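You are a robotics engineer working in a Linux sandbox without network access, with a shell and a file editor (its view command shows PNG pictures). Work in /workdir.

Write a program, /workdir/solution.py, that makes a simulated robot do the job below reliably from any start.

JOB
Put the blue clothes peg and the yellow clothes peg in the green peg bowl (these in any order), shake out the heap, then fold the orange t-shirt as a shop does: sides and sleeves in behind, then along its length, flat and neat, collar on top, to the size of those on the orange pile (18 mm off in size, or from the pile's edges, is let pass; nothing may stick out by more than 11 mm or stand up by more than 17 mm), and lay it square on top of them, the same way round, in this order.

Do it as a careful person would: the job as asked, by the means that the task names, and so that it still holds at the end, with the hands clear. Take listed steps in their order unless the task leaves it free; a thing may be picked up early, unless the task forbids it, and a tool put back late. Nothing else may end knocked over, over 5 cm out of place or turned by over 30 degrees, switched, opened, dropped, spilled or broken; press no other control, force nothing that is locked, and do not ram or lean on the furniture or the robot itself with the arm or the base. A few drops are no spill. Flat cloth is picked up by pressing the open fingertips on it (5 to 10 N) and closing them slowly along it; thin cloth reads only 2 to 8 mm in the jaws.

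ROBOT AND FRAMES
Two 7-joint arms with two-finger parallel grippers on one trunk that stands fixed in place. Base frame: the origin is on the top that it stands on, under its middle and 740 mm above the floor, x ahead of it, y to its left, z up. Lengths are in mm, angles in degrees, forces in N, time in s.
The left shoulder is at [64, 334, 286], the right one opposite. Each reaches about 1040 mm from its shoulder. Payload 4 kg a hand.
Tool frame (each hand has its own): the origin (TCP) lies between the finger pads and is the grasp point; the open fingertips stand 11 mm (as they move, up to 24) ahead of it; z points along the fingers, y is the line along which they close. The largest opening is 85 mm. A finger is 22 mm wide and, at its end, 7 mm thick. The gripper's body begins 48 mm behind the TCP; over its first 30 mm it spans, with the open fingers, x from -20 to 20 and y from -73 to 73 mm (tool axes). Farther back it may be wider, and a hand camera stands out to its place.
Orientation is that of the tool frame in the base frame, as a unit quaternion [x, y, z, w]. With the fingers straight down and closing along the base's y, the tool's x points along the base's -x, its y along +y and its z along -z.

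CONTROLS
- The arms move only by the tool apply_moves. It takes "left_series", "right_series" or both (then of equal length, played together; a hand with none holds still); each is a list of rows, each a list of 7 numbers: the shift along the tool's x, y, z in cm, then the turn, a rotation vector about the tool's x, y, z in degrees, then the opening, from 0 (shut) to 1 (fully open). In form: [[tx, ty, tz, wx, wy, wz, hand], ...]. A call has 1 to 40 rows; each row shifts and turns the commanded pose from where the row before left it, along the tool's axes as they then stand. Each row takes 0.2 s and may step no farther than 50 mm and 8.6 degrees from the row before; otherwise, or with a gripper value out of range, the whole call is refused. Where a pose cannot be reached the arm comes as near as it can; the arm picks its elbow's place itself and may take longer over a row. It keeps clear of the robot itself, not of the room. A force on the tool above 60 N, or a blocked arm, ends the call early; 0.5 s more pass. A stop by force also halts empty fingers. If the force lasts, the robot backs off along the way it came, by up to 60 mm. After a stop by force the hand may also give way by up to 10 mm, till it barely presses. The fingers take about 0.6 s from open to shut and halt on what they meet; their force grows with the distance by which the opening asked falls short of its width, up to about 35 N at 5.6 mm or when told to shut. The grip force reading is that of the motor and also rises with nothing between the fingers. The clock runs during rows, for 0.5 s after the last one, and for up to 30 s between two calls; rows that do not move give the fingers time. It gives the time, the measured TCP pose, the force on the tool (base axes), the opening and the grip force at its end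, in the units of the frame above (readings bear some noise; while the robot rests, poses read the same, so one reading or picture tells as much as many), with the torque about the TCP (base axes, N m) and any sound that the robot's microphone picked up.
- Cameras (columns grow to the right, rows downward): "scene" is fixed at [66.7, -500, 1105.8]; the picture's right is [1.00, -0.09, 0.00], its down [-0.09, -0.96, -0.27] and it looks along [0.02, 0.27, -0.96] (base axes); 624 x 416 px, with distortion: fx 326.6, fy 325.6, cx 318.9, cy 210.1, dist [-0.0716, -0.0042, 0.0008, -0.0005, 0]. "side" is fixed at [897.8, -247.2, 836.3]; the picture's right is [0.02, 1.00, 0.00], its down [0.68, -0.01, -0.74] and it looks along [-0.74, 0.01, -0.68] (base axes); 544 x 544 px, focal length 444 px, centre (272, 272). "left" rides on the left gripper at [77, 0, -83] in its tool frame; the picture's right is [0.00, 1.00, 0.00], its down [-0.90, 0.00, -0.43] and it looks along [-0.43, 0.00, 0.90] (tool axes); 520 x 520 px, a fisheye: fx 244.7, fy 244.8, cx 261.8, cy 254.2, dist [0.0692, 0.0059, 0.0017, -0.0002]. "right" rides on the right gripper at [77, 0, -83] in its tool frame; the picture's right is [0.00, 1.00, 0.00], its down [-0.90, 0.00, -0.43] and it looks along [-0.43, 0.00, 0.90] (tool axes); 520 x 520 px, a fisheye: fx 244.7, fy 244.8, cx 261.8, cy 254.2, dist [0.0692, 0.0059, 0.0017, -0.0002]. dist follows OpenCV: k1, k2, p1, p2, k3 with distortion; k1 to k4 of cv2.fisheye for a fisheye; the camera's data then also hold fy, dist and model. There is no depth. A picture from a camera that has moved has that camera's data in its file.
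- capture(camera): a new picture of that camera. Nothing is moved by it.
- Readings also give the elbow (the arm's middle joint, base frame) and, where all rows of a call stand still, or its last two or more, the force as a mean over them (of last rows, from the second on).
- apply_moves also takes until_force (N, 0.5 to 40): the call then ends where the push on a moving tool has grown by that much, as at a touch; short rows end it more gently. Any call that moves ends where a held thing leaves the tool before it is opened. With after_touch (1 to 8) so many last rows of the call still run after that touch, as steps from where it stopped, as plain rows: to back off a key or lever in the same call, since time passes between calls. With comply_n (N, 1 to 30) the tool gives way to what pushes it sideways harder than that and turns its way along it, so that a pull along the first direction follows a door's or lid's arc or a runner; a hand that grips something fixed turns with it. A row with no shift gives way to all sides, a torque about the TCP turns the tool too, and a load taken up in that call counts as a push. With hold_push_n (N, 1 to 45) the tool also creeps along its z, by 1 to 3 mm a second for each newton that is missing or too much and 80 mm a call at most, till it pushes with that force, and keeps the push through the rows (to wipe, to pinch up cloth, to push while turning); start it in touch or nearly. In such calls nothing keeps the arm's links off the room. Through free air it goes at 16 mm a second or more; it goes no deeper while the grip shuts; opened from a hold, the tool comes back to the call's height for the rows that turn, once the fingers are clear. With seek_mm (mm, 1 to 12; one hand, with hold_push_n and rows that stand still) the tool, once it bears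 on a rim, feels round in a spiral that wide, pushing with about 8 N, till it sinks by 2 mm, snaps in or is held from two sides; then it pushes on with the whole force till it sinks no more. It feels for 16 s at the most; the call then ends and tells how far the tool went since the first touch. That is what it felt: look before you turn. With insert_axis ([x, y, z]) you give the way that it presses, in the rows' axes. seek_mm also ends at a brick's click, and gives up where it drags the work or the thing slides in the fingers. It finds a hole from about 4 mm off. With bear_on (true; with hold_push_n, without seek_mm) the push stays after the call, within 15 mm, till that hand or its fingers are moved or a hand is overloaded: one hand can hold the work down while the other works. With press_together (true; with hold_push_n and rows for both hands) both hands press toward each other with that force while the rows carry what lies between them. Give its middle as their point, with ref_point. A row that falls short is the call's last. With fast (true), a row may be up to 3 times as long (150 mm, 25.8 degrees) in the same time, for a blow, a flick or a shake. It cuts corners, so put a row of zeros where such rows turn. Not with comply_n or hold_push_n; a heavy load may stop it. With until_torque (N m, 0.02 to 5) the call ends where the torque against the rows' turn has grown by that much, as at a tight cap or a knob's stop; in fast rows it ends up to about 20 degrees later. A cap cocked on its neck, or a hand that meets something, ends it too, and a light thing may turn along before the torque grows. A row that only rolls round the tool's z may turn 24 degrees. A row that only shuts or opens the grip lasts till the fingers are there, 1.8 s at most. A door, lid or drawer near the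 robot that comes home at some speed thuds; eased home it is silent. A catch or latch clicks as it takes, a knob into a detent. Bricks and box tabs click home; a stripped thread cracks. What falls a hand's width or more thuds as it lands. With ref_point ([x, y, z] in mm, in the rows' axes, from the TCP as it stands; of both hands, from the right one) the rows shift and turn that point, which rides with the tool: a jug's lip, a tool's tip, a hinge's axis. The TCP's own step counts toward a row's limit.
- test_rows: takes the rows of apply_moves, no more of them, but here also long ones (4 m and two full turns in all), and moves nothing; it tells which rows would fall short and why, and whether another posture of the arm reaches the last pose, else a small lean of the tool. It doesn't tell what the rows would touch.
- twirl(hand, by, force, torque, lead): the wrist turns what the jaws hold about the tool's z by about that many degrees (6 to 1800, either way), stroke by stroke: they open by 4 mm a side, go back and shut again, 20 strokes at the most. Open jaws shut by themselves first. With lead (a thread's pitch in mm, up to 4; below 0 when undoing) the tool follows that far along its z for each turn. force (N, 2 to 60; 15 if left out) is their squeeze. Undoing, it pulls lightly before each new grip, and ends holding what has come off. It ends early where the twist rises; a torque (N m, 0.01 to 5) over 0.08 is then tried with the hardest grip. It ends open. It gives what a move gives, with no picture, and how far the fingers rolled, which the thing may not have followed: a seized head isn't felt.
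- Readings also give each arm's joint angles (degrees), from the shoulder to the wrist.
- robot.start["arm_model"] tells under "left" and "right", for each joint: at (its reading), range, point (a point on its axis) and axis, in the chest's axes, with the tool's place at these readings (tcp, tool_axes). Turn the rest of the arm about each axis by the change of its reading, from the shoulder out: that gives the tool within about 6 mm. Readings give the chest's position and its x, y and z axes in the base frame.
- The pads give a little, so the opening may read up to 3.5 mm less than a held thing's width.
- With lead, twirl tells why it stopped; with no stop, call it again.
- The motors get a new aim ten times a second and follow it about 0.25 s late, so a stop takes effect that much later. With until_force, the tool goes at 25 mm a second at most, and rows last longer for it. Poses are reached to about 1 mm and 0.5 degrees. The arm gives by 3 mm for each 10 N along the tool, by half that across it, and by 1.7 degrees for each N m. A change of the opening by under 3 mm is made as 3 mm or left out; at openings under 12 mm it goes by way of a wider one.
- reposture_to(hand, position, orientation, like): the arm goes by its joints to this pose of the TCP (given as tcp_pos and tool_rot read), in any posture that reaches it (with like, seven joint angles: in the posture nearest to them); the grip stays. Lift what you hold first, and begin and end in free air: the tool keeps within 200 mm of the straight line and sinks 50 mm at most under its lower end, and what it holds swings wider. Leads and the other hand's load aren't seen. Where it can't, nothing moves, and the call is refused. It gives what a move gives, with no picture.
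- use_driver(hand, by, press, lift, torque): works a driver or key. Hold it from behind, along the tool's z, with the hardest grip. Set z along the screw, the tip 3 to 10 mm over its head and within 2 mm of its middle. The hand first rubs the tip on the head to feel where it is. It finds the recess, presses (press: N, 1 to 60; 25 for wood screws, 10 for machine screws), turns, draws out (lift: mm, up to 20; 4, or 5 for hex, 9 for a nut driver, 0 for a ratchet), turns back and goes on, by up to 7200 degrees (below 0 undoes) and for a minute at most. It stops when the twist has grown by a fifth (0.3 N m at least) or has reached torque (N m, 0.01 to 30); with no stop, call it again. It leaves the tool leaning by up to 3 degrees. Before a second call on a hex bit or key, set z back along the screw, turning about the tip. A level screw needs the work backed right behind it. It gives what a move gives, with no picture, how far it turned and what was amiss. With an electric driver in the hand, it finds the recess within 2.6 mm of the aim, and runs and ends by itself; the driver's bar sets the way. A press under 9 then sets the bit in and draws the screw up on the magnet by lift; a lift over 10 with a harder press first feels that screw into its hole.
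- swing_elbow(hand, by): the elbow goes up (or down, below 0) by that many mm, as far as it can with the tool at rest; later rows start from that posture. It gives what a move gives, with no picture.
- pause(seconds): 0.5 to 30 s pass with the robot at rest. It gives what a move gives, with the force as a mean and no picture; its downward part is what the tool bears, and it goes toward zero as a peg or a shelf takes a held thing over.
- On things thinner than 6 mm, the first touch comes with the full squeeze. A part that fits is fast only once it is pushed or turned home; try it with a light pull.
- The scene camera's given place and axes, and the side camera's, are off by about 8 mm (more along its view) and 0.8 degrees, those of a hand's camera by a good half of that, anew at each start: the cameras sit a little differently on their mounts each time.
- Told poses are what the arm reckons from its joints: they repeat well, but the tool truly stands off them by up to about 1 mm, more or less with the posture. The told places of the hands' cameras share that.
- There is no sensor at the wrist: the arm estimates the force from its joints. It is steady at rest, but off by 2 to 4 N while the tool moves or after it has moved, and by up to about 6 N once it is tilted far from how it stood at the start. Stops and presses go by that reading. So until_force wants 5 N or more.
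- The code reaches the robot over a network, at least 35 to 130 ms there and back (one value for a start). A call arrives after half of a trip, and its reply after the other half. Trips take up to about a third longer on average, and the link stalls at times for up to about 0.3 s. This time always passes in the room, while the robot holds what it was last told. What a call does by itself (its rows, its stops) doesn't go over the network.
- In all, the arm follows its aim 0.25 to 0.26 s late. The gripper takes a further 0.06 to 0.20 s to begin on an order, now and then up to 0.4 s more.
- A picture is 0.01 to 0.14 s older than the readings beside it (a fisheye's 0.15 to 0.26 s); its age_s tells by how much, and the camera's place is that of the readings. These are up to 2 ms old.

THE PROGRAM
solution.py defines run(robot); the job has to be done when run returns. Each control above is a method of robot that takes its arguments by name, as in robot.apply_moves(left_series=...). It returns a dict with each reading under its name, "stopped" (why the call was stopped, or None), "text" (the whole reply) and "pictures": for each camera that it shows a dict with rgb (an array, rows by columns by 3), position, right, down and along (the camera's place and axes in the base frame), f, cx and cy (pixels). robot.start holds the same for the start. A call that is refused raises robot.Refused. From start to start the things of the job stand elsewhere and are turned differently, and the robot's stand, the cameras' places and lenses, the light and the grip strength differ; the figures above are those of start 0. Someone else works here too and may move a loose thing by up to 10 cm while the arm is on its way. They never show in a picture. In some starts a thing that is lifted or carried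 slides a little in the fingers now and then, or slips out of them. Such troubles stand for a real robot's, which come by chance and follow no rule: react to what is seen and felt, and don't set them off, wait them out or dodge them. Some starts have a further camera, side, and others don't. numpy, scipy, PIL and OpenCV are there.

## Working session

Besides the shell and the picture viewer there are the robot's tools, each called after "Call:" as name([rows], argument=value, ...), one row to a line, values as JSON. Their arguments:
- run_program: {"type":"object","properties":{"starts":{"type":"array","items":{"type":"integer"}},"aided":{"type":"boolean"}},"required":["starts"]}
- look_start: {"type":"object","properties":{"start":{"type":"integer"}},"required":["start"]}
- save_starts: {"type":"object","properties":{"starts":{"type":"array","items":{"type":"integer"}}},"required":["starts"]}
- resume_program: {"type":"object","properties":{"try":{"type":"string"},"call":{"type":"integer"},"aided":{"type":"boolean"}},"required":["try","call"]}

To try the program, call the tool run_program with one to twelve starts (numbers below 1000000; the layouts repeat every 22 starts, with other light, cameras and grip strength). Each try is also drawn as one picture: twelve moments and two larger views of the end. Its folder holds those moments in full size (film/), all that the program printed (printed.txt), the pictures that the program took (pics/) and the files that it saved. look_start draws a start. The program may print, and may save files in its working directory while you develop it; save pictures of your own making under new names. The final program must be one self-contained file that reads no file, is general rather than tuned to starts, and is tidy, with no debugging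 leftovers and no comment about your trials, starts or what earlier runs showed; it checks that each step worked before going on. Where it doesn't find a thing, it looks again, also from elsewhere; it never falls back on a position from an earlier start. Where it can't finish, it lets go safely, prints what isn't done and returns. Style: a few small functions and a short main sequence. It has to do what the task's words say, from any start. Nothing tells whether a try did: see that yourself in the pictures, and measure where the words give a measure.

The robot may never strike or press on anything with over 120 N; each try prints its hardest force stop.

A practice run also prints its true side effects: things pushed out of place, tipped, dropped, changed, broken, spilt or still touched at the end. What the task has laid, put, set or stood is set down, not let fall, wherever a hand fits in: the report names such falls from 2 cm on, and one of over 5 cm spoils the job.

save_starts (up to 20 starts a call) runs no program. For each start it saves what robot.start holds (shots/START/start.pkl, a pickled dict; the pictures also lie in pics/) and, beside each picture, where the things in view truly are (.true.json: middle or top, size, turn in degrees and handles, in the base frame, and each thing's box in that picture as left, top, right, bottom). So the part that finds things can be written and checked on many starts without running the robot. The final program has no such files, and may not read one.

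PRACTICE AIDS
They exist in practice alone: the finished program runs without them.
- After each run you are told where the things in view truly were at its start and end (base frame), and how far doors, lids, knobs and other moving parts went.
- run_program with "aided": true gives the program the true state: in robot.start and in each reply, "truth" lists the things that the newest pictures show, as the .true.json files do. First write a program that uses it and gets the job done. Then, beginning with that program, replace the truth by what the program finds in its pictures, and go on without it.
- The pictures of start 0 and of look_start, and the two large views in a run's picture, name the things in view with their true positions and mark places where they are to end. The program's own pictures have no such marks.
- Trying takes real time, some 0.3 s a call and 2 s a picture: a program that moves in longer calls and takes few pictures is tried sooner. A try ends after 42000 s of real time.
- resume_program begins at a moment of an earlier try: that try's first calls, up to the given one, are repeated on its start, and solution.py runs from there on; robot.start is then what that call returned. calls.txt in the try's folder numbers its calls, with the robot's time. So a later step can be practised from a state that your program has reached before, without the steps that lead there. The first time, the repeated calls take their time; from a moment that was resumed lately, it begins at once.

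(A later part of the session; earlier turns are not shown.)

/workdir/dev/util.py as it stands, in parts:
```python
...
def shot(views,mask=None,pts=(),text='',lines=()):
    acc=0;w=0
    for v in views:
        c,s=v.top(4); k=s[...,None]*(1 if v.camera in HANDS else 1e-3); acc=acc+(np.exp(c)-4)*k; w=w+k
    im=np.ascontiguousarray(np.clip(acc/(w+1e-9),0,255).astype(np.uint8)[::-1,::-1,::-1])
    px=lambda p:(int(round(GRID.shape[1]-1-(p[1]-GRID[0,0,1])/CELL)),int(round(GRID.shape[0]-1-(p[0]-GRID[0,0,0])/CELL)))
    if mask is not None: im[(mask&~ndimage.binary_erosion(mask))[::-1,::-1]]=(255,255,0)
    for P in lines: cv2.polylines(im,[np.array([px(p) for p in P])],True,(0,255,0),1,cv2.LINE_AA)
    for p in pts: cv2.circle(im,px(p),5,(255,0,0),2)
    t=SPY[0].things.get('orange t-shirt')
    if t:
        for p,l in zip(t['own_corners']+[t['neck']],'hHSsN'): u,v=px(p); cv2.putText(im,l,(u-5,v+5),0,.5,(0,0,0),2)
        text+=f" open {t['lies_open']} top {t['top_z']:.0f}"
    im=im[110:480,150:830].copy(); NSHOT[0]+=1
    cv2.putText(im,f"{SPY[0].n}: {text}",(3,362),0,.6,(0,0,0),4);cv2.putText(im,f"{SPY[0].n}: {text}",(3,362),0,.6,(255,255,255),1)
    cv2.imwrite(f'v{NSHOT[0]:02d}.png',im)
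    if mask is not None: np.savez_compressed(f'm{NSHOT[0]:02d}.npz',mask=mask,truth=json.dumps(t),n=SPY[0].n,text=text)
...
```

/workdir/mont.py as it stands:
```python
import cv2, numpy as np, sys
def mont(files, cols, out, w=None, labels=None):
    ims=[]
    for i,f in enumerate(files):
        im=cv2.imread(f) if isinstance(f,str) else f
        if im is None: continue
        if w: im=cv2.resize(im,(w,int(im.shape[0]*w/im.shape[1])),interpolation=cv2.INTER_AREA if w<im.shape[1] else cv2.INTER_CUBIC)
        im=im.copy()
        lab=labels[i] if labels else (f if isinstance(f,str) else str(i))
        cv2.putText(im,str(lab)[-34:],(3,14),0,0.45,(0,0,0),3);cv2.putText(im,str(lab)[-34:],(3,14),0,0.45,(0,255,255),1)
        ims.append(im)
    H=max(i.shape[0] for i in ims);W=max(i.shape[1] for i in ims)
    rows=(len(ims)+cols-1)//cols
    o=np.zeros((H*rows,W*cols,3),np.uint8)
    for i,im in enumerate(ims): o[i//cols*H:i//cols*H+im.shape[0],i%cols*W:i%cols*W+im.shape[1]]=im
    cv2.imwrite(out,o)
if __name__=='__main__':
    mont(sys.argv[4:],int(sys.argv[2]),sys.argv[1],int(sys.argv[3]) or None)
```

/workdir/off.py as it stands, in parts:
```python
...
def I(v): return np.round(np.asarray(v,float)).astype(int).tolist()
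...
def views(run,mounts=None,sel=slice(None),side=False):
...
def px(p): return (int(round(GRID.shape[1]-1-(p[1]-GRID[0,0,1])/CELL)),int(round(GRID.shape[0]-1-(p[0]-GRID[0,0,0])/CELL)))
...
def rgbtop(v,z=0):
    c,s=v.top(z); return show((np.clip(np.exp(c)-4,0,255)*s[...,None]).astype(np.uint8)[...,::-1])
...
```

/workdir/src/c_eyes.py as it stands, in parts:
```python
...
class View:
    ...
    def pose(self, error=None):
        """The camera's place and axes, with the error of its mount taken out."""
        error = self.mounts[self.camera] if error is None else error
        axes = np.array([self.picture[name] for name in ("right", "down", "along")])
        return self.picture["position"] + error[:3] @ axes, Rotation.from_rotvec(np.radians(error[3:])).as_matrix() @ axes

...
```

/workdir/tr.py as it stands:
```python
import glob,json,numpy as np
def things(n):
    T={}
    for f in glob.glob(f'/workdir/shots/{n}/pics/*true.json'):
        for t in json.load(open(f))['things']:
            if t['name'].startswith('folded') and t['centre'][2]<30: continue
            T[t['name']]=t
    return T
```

View /workdir/pics/t.png

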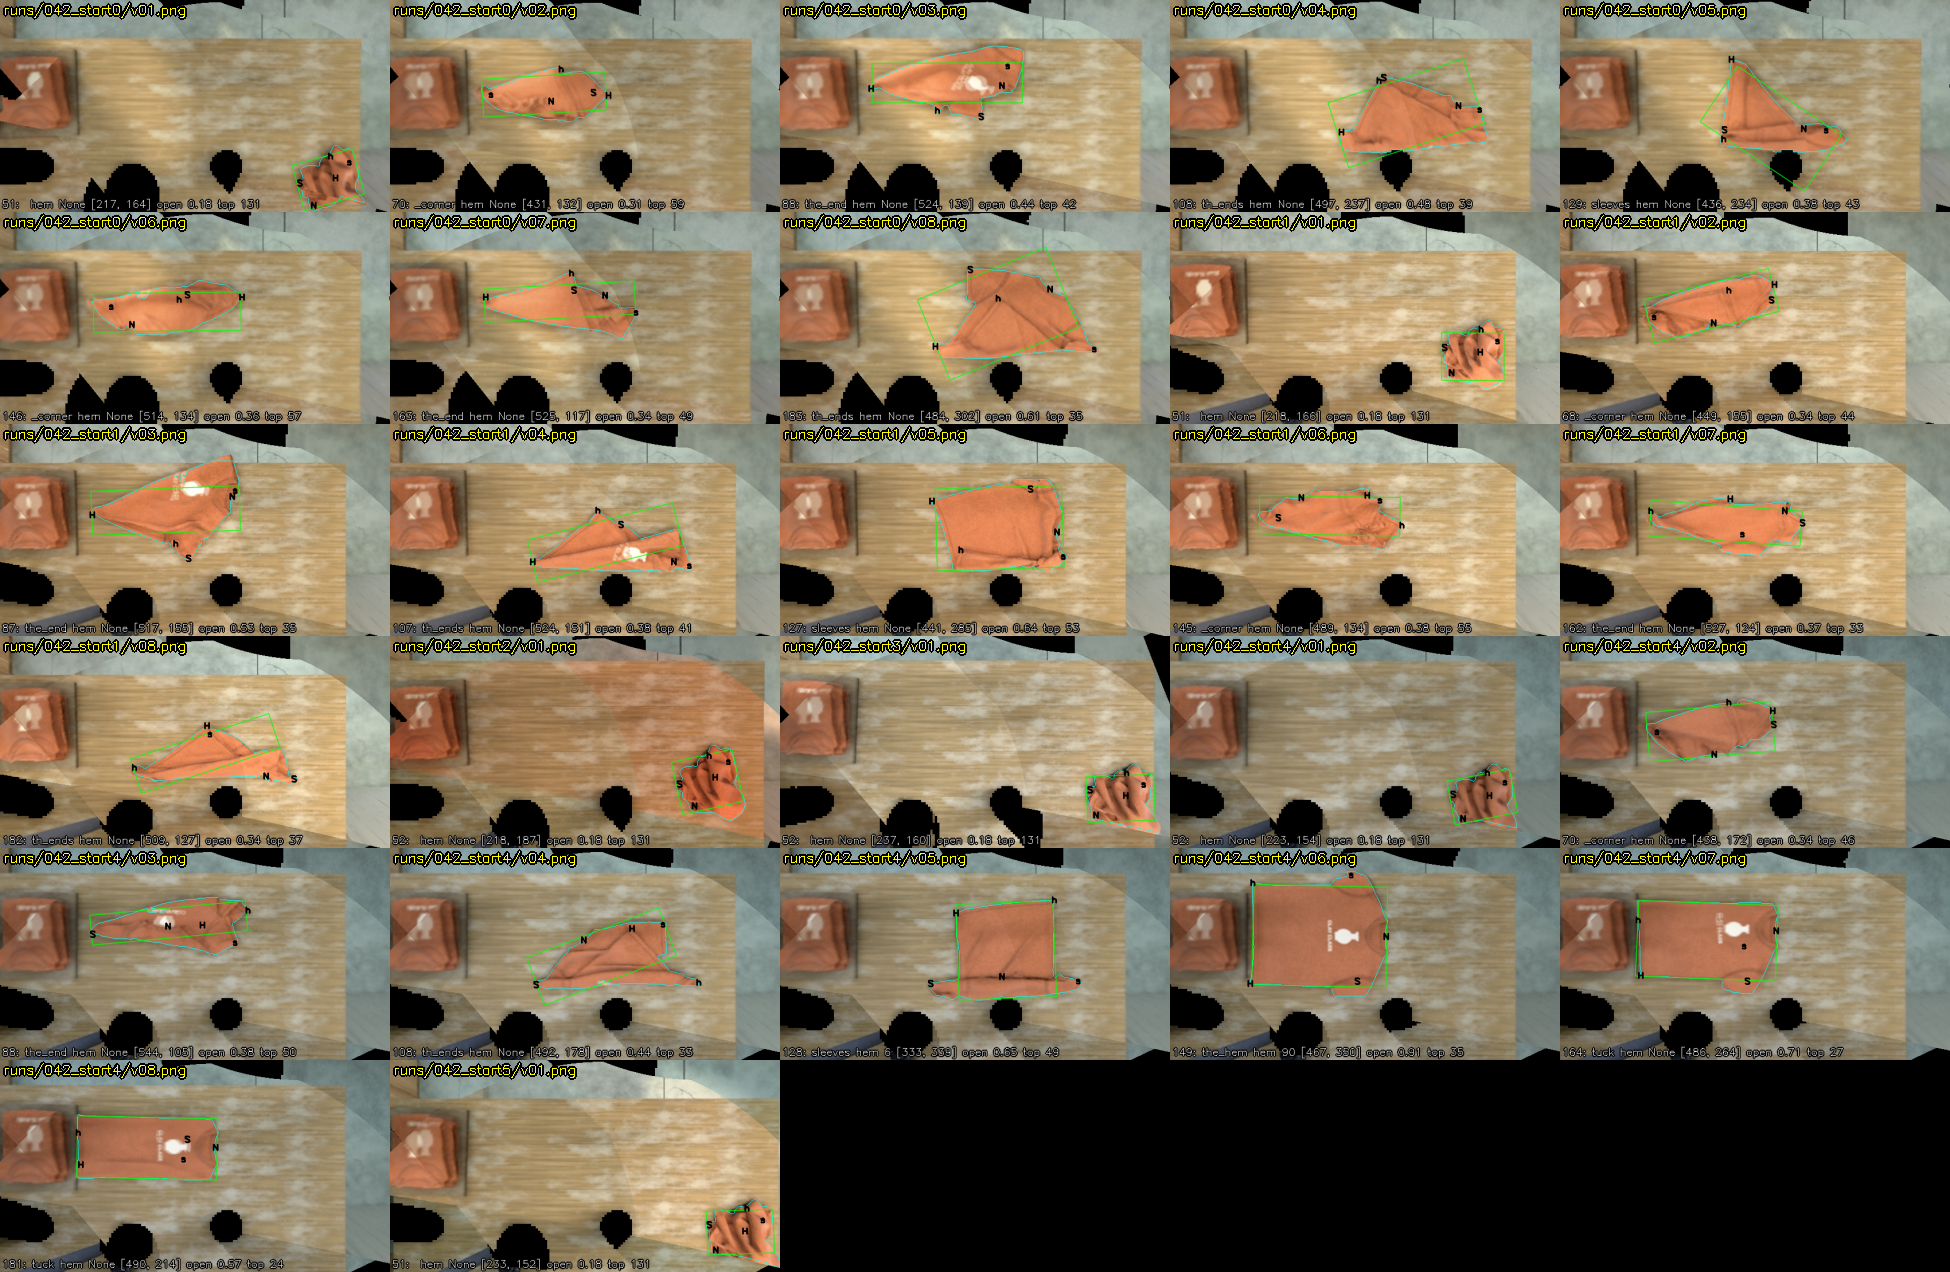

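```bash
cd /workdir && cat > t6.py <<'E'
import cv2,numpy as np,sys
F=sys.argv[1:]
ims=[]
for f in F:
    r,s,k=f.split('.'); im=cv2.imread(f'runs/{r}_start{s}/v{int(k):02d}.png')[40:270,130:470]; im=cv2.resize(im,None,fx=1.4,fy=1.4,interpolation=cv2.INTER_CUBIC); cv2.putText(im,f,(3,15),0,.5,(0,0,0),2); ims.append(im)
while len(ims)%4: ims.append(ims[0]*0)
cv2.imwrite('pics/t.png',np.vstack([np.hstack(ims[i:i+4]) for i in range(0,len(ims),4)]))
E
./py t6.py 040.0.3 042.0.3 042.0.7 042.1.3 042.1.7 040.1.3 040.3.3 040.4.3 040.5.3 042.4.3 042.0.6 042.1.6 042.0.2 042.1.2 042.4.2 040.3.2; grep -a -A28 'STEP by_the_hem' runs/042_start4/log.txt | grep -av plan | cut -c1-200 | tail -16
```

```text
129 [228|881] apply   R[445,-482,193] o40.3 F[-1,0,2] q[-24,21,-3,103,1,56,-62]
130 [231|883] apply   L[402,-171,193] o39.7 F[-1,0,1] q[48,47,-18,58,13,77,19]
131 [232|884] apply   L[402,-170,94] o39.7 F[1,-1,2] q[48,52,-17,66,15,63,18] R[444,-483,92] o40.3 F[-1,1,0] q[-24,31,-2,110,2,39,-62]
132 [233|886] apply   L[402,-170,31] o39.7 F[-1,-1,2] q[48,57,-16,68,16,56,17] R[444,-482,32] o40.3 F[-2,2,1] q[-22,38,-1,112,2,29,-62]
      T [[457,-498,2],[412,-147,5],[167,-66,9],[176,-582,4]] neck [190,-315,7] open 0.66 top 49.0 C[[457,-498],[412,-147],[131,-83],[149,-580]]
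133 [234|892] apply   L[402,-170,27] o39.7 F[-1,0,2] q[48,58,-16,69,16,56,17] R[444,-482,28] o40.3 F[0,0,2] q[-22,39,-1,113,2,28,-62]
      T [[457,-498,2],[413,-147,2],[167,-66,9],[176,-582,4]] neck [190,-315,6] open 0.66 top 49.0 C[[457,-498],[413,-147],[131,-83],[149,-580]]
134 [234|898] apply   L[402,-170,25] o39.7 F[0,0,3] q[48,58,-16,69,16,56,17] R[444,-482,26] o40.3 F[0,0,2] q[-22,39,-1,113,2,28,-62]
135 [235|904] apply   L[402,-170,24] o40.0 F[0,0,5] q[48,58,-16,69,16,56,17] R[444,-482,24] o40.3 F[1,0,4] q[-22,39,-1,113,2,28,-62]
136 [236|914] apply   L[402,-170,26] o4.5 F[-2,2,4] q[48,58,-16,69,16,56,17] R[444,-483,26] o3.2 F[0,0,4] q[-22,39,-1,113,2,28,-62]
      T [[447,-496,1],[404,-149,5],[164,-70,8],[185,-588,4]] neck [198,-320,6] open 0.64 top 48.0 C[[447,-496],[404,-149],[130,-88],[159,-586]]
137 [240|945] apply   L[189,-88,537] o3.5 F[0,2,1] q[57,3,-9,66,-10,88,-68] R[490,-92,535] o3.2 F[1,2,2] q[29,19,-27,50,37,102,-50]
      T [[514,-96,519],[167,-93,516],[155,-78,142],[523,-17,153]] neck [326,-68,64] open 0.13 top 530.0 C[[513,-97],[532,-13],[137,-91],[156,-140]]
138 [241|960] apply  stopped in row 5 (left hand): the force on the tool changed by as much as was asked; the c L[177,-89,536] o3.5 F[2,1,2] q[58,3,-10,67,-9,88,-70] R[503,-92,535] o3.2 F[-2,2,1] q[29
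      T [[527,-96,519],[154,-94,515],[164,-78,141],[526,-60,145]] neck [330,-93,65] open 0.11 top 529.0 C[[517,-133],[537,-55],[144,-86],[151,-139]]
139 [242|971] apply   L[184,-87,537] o3.5 F[0,1,0] q[58,3,-10,67,-9,87,-69] R[494,-94,537] o3.2 F[-1,3,0] q[29,18,-27,50,37,101,-49]
```

View /workdir/pics/t.png

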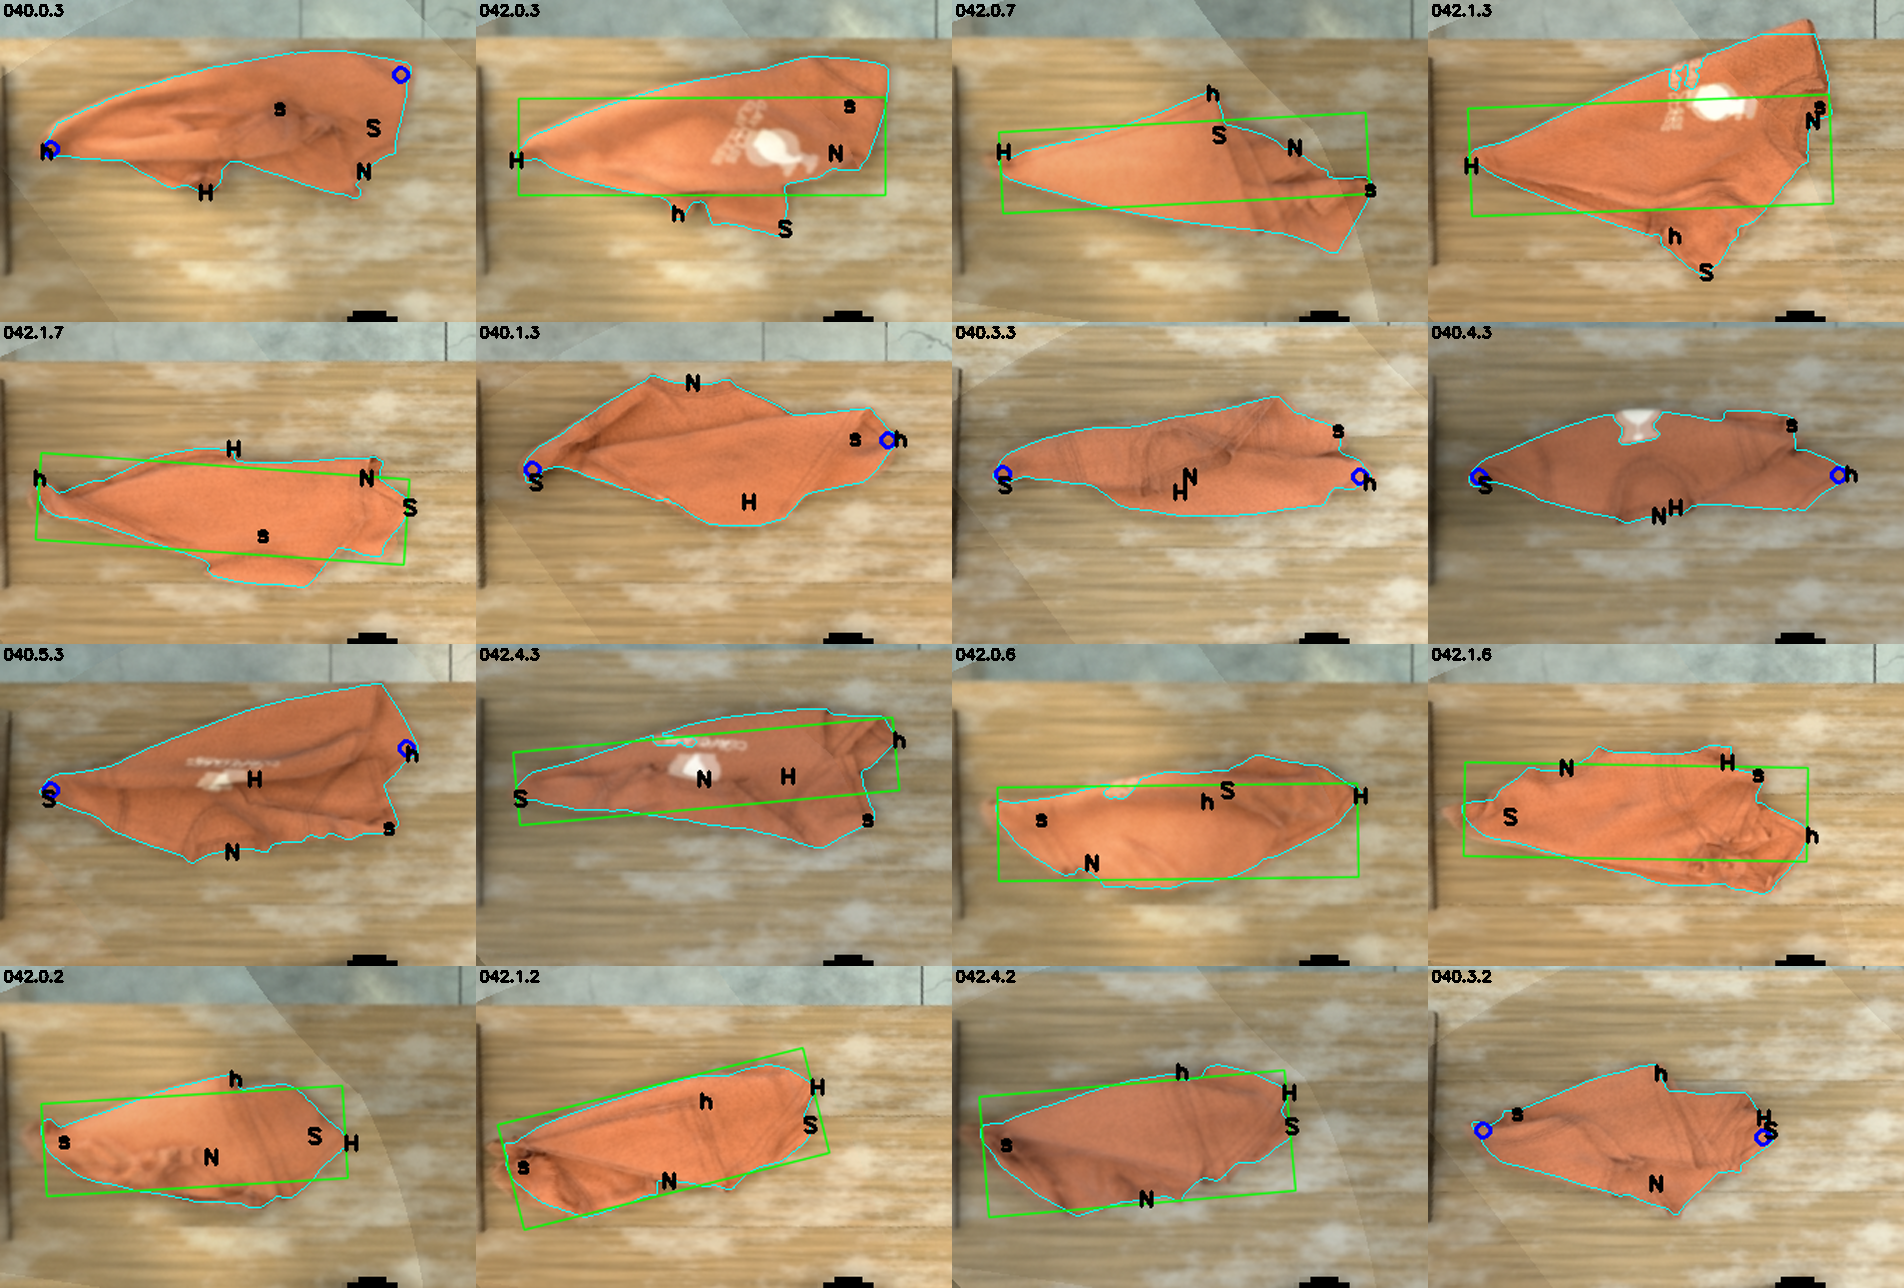

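```bash
cd /workdir && cat > t7.py <<'E'
from off import *
from tr import things
out=[]
for n in (0,1,2,3,4,5):
    t=things(n)['orange t-shirt']; c=t['centre']
    V=[v for v in views(f'042_start{n}',sel=slice(0,8)) if v.camera=='right']
    for v in V[:2]:
        im=rgbtop(v,4); u,w=px(c); im=cv2.resize(cv2.copyMakeBorder(im,99,99,99,99,0)[w+19:w+179,u+19:u+179],None,fx=3,fy=3,interpolation=cv2.INTER_CUBIC)
        for p,l in zip(t['own_corners']+[t['neck']],'hHSsN'):
            a,b=px(p); q=((a-u+80)*3,(b-w+80)*3); cv2.circle(im,q,3,(255,0,0),-1); cv2.putText(im,l,q,0,.6,(0,0,0),1)
        cv2.putText(im,str(I(v.pose()[0]-c)),(3,15),0,.5,(0,0,0),1)
        out.append(im)
cv2.imwrite('pics/t.png',np.vstack([np.hstack(out[i:i+4]) for i in range(0,12,4)]))
E
./py t7.py
```

```text
(no output)
```

View /workdir/pics/t.png

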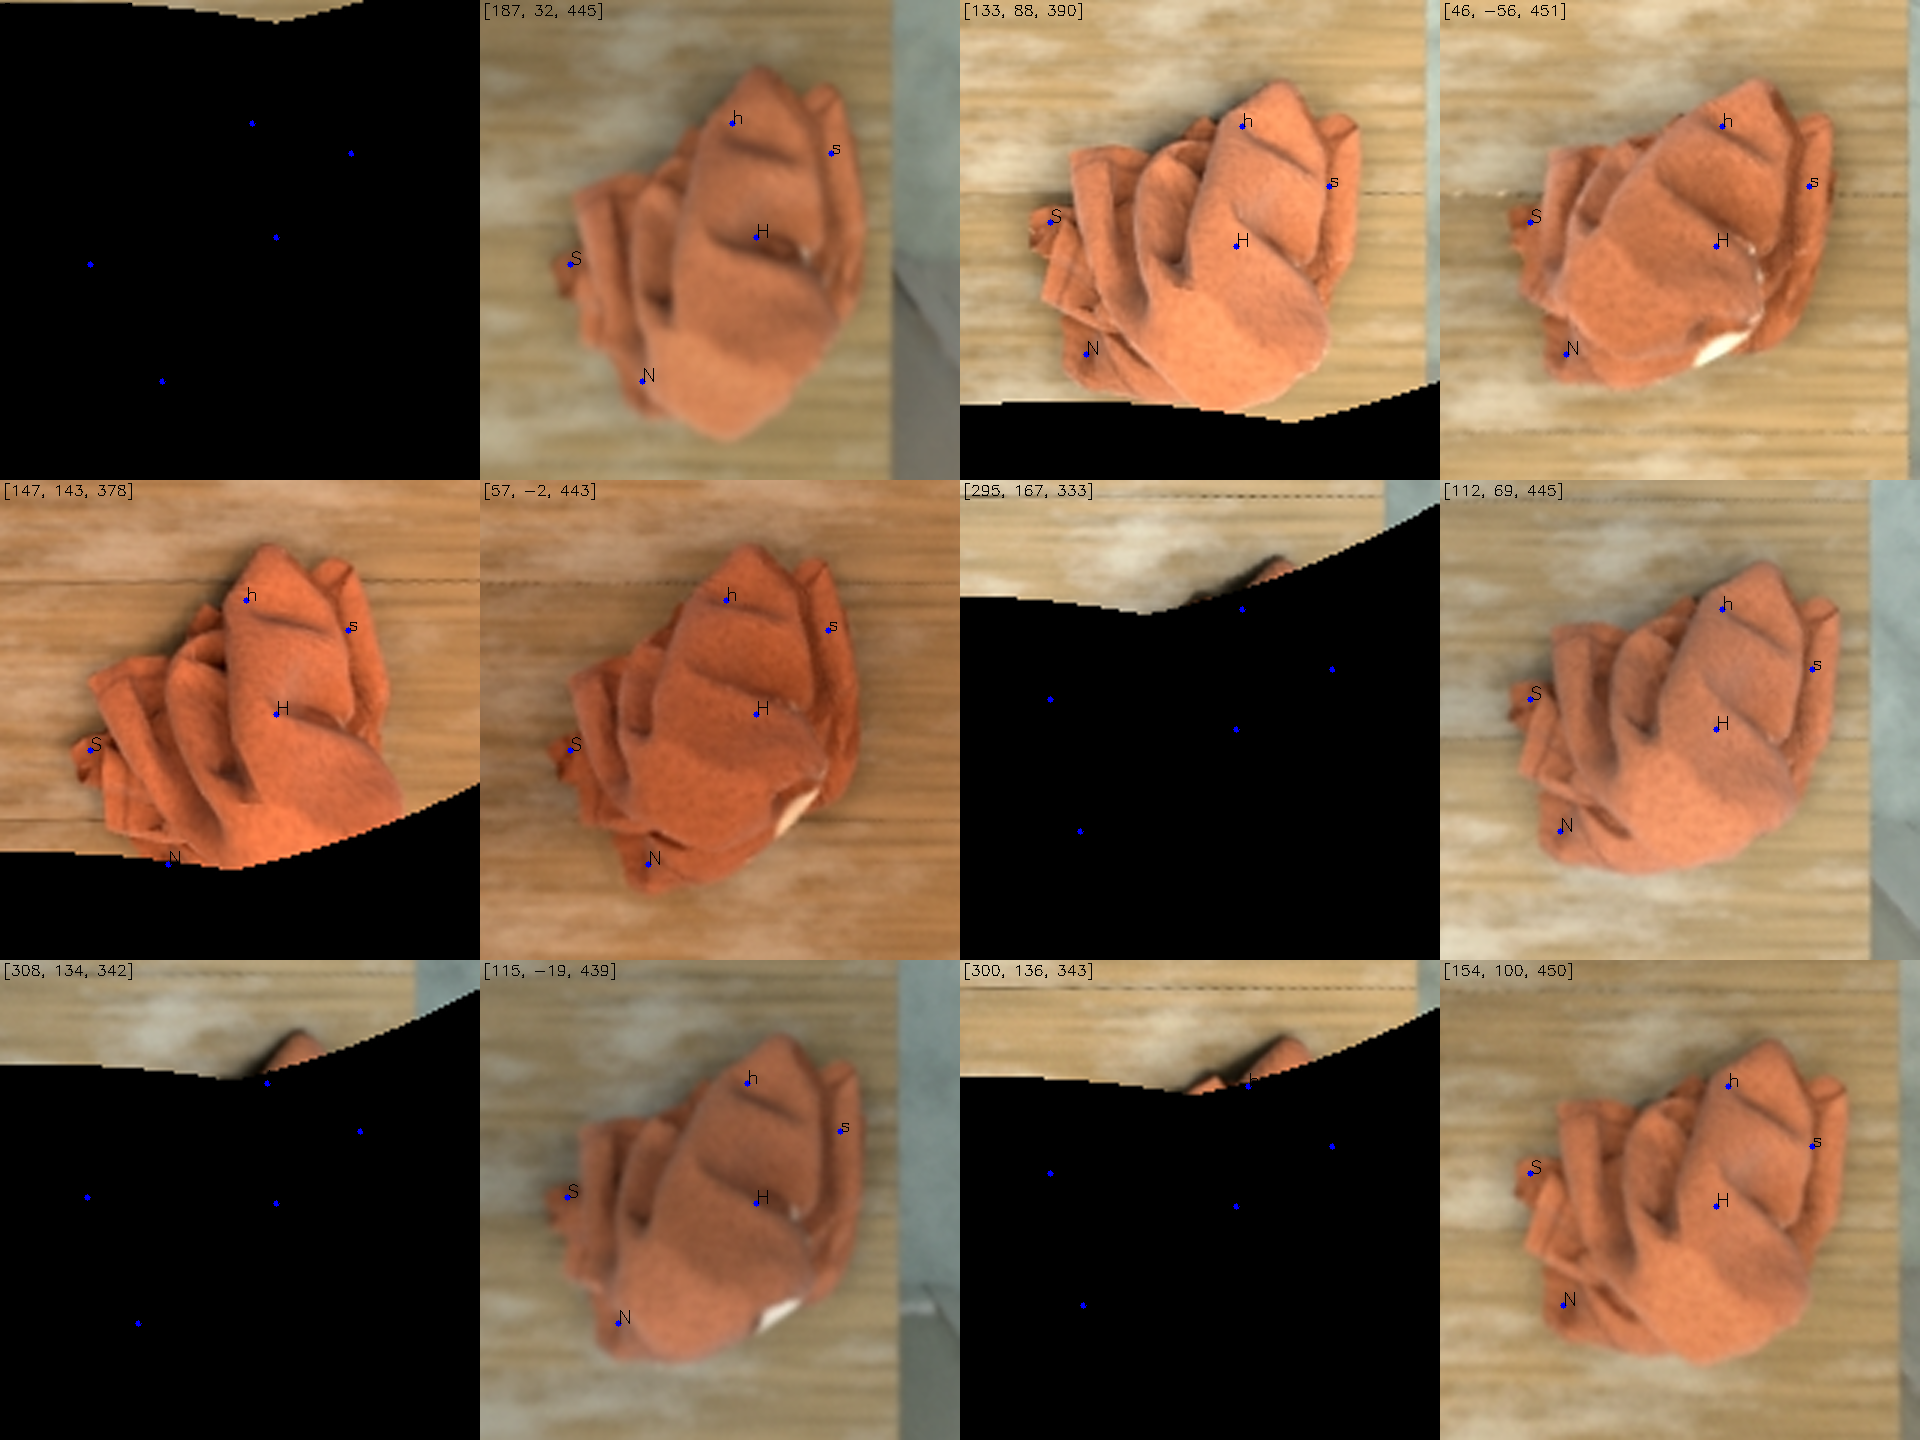

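```bash
cd /workdir && grep -a -A200 'STEP by_the_hem' runs/042_start4/log.txt | grep -av 'plan\|captu\|pause' | cut -c1-200 | sed -n '17,75p'
```

```text
139 [242|971] apply   L[184,-87,537] o3.5 F[0,1,0] q[58,3,-10,67,-9,87,-69] R[494,-94,537] o3.2 F[-1,3,0] q[29,18,-27,50,37,101,-49]
      T [[518,-98,522],[162,-92,517],[161,-79,142],[521,-53,148]] neck [330,-104,65] open 0.11 top 531.0 C[[520,-127],[530,-48],[140,-87],[148,-139]]
140 [250|1043] apply   L[184,-87,538] o3.5 F[1,1,1] q[56,3,-12,67,-9,87,-69] R[494,-94,537] o3.2 F[2,3,2] q[46,17,3,51,24,98,-43]
      T [[518,-98,521],[161,-92,517],[162,-72,143],[524,-52,149]] neck [329,-92,65] open 0.11 top 531.0 C[[517,-126],[533,-47],[141,-79],[148,-130]]
141 [252|1059] apply   L[183,-178,361] o3.5 F[3,0,3] q[55,8,-16,99,-14,41,-63] R[504,-180,360] o3.2 F[0,1,1] q[42,28,8,68,26,96,-37]
      T [[521,-193,341],[160,-187,342],[178,-257,6],[536,-244,3]] neck [323,-349,2] open 0.36 top 355.0 C[[529,-195],[161,-184],[140,-311],[516,-316]]
142 [254|1085] apply   L[190,154,37] o3.5 F[0,0,1] q[36,31,-6,139,-16,21,-27] R[506,154,38] o3.2 F[0,0,1] q[46,63,-4,52,4,65,-49]
      T [[520,155,13],[163,157,21],[174,-193,1],[547,-173,5]] neck [330,-293,2] open 0.89 top 36.0 C[[534,-231],[520,155],[163,157],[129,-227]]
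143 [257|1095] apply   L[184,152,212] o49.9 F[0,0,0] q[52,-5,-3,131,0,54,-55] R[504,152,211] o49.9 F[1,1,1] q[48,51,-2,44,5,82,-50]
      T [[519,171,2],[167,180,7],[174,-193,1],[547,-173,5]] neck [330,-293,2] open 0.91 top 35.0 C[[534,-232],[519,171],[167,180],[129,-227]]
144 [261|1098] apply   R[296,-375,402] o49.9 F[-1,2,0] q[8,-7,17,96,1,96,-2]
145 [263|1099] apply   L[294,60,401] o49.9 F[-1,1,0] q[50,7,0,82,0,93,0]
SHIRT 90 [332, -64, 0] ax-91.2 [467, 350] print 4096.0 [78, 0]
STEP tuck
150 [269|1105] apply   R[420,-259,194] o40.0 F[0,2,1] q[19,16,9,111,-3,54,-99]
151 [273|1108] apply   L[430,140,192] o40.6 F[0,0,3] q[46,23,26,103,-12,57,-105]
152 [274|1109] apply   L[429,139,93] o40.6 F[-2,0,1] q[42,32,22,110,-18,41,-98] R[422,-256,92] o40.0 F[0,1,1] q[17,27,8,119,-6,35,-96]
153 [275|1111] apply   L[429,140,31] o40.6 F[-1,0,0] q[40,39,18,113,-22,31,-95] R[421,-257,32] o40.0 F[0,0,2] q[16,35,6,122,-9,24,-94]
154 [276|1117] apply   L[429,139,27] o40.6 F[-1,1,2] q[39,40,18,113,-23,30,-95] R[421,-257,28] o40.0 F[0,1,2] q[16,36,6,122,-9,23,-94]
155 [277|1123] apply   L[429,139,25] o41.3 F[-2,1,4] q[39,40,17,113,-23,30,-95] R[422,-257,25] o40.0 F[0,1,2] q[15,36,6,122,-9,22,-94]
      T [[520,172,2],[167,180,7],[174,-193,1],[547,-173,5]] neck [330,-293,2] open 0.92 top 35.0 C[[534,-232],[520,172],[167,180],[129,-227]]
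156 [278|1134] apply   L[430,139,27] o12.2 F[-1,0,4] q[39,40,18,113,-23,30,-95] R[421,-257,27] o3.8 F[-1,1,2] q[16,36,6,122,-9,23,-94]
      T [[507,174,2],[179,177,8],[174,-193,1],[546,-175,5]] neck [340,-294,2] open 0.89 top 32.0 C[[536,-218],[507,174],[179,177],[138,-229]]
157 [282|1166] apply   L[442,142,30] o3.8 F[-2,-1,2] q[39,40,20,110,-24,33,-93] R[434,-259,31] o3.8 F[-1,1,3] q[17,36,9,120,-12,25,-90]
      T [[388,186,2],[194,179,12],[174,-193,1],[297,-184,8]] neck [352,-294,2] open 0.7 top 29.0 C[[453,183],[194,179],[144,-221],[435,-289]]
158 [285|1178] apply   L[456,141,208] o49.6 F[-2,1,2] q[45,24,28,97,-13,62,-102] R[449,-260,208] o49.6 F[-1,0,0] q[22,18,15,105,-6,58,-96]
      T [[388,186,2],[194,179,12],[174,-193,1],[297,-184,8]] neck [351,-293,2] open 0.71 top 27.0 C[[457,184],[194,179],[142,-220],[445,-286]]
159 [289|1181] apply   L[293,59,399] o49.6 F[0,0,0] q[49,7,0,82,0,92,0]
160 [291|1182] apply   R[297,-377,400] o49.6 F[-1,2,2] q[8,-7,18,96,1,96,-1]
SHIRT None [315, -53, 0] ax-92.2 [486, 264] print 4976.0 [85, 46]
STEP tuck
165 [298|1189] apply   L[256,165,193] o40.6 F[0,0,2] q[45,2,5,128,0,50,-127]
166 [304|1194] repos   R[243,-252,192] o49.6 F[-1,0,2] q[35,-3,14,134,-1,53,-113]
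167 [306|1194] apply   R[243,-252,192] o39.7 F[-1,0,2] q[35,-3,14,134,-1,53,-113]
168 [307|1195] apply   L[256,165,93] o40.6 F[-1,1,0] q[43,17,4,138,-3,25,-124] R[240,-244,92] o39.7 F[-1,3,1] q[53,19,13,140,14,33,-144]
169 [309|1202] apply   L[257,163,32] o40.6 F[-2,1,3] q[49,30,7,139,-2,13,-129] R[241,-244,31] o39.7 F[1,1,0] q[58,35,15,140,15,22,-150]
      T [[388,186,2],[194,179,12],[174,-193,1],[297,-184,8]] neck [351,-293,2] open 0.71 top 26.0 C[[457,184],[194,179],[142,-221],[445,-286]]
170 [310|1207] apply   L[257,163,29] o40.6 F[0,0,2] q[49,31,7,139,-2,12,-128] R[241,-244,27] o39.7 F[0,1,2] q[58,36,15,140,15,22,-150]
      T [[388,186,2],[195,179,12],[174,-193,1],[297,-184,8]] neck [351,-293,2] open 0.71 top 26.0 C[[457,184],[195,179],[143,-221],[445,-286]]
171 [311|1213] apply   L[257,163,26] o40.6 F[-1,-2,2] q[49,31,7,140,-2,12,-128] R[241,-244,27] o40.0 F[0,1,3] q[58,36,15,140,15,22,-150]
172 [312|1230] apply   L[257,163,28] o3.5 F[-1,-1,0] q[50,31,7,139,-2,12,-128] R[241,-244,28] o3.5 F[-2,1,4] q[58,36,16,140,15,22,-151]
      T [[387,186,2],[223,176,14],[177,-191,1],[295,-184,8]] neck [343,-293,2] open 0.69 top 26.0 C[[456,182],[217,177],[151,-219],[436,-287]]
173 [316|1268] apply   L[244,164,31] o3.5 F[0,0,2] q[55,31,10,140,-4,14,-130] R[230,-243,30] o3.8 F[0,2,8] q[60,36,14,140,17,23,-156]
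      T [[386,185,2],[271,177,1],[362,-196,6],[294,-183,7]] neck [330,-292,2] open 0.56 top 23.0 C[[449,183],[235,179],[231,-278],[431,-283]]
174 [318|1282] apply   L[229,167,209] o49.9 F[-1,-2,0] q[55,-3,11,129,1,53,-132] R[216,-252,207] o49.9 F[0,1,1] q[42,-4,15,132,1,61,-120]
      T [[386,185,2],[273,177,2],[362,-195,6],[294,-183,7]] neck [333,-292,2] open 0.57 top 24.0 C[[432,-283],[449,183],[228,183],[224,-276]]
175 [322|1285] apply   L[298,60,399] o49.9 F[-1,0,1] q[53,8,6,81,-1,93,2]
176 [329|1289] repos   R[297,-376,401] o49.9 F[-2,1,1] q[-9,-6,3,95,0,96,1]
177 [330|1290] apply   R[297,-376,400] o49.9 F[-1,1,2] q[-9,-6,3,95,0,96,1]
SHIRT None [332, -54, 0] ax-91.1 [490, 214] print 5224.0 [87, 7]
STEP lay_on_pile
182 [338|1299] repos   L[266,-53,191] o49.9 F[-1,0,2] q[32,31,-48,100,30,61,-90]
183 [339|1299] apply   L[266,-53,191] o49.9 F[0,0,1] q[32,31,-48,100,30,61,-90]
184 [341|1301] apply   R[399,-61,194] o49.9 F[-5,-17,12] q[20,27,-22,96,6,61,-43]
185 [343|1302] apply   L[268,-42,87] o49.9 F[3,28,-17] q[34,39,-41,109,39,45,-99] R[399,-64,94] o49.9 F[-6,-26,18] q[21,36,-20,104,10,45,-46]
186 [344|1306] apply   L[269,-40,26] o49.9 F[3,41,-20] q[39,45,-34,111,47,37,-105] R[399,-66,32] o49.9 F[-6,-37,23] q[24,42,-17,106,14,36,-49]
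      T [[386,185,2],[273,177,2],[362,-195,6],[294,-183,7]] neck [333,-292,2] open 0.57 top 22.0 C[[432,-283],[449,183],[228,182],[224,-274]]
187 [344|1313] apply   L[269,-41,25] o50.6 F[3,42,-16] q[39,45,-34,112,47,36,-106] R[400,-65,30] o49.9 F[-6,-37,24] q[24,42,-17,106,14,36,-49]
      T [[386,185,2],[273,177,2],[362,-195,6],[294,-183,7]] neck [333,-292,2] open 0.57 top 22.0 C[[432,-283],[449,183],[228,182],[223,-274]]
```

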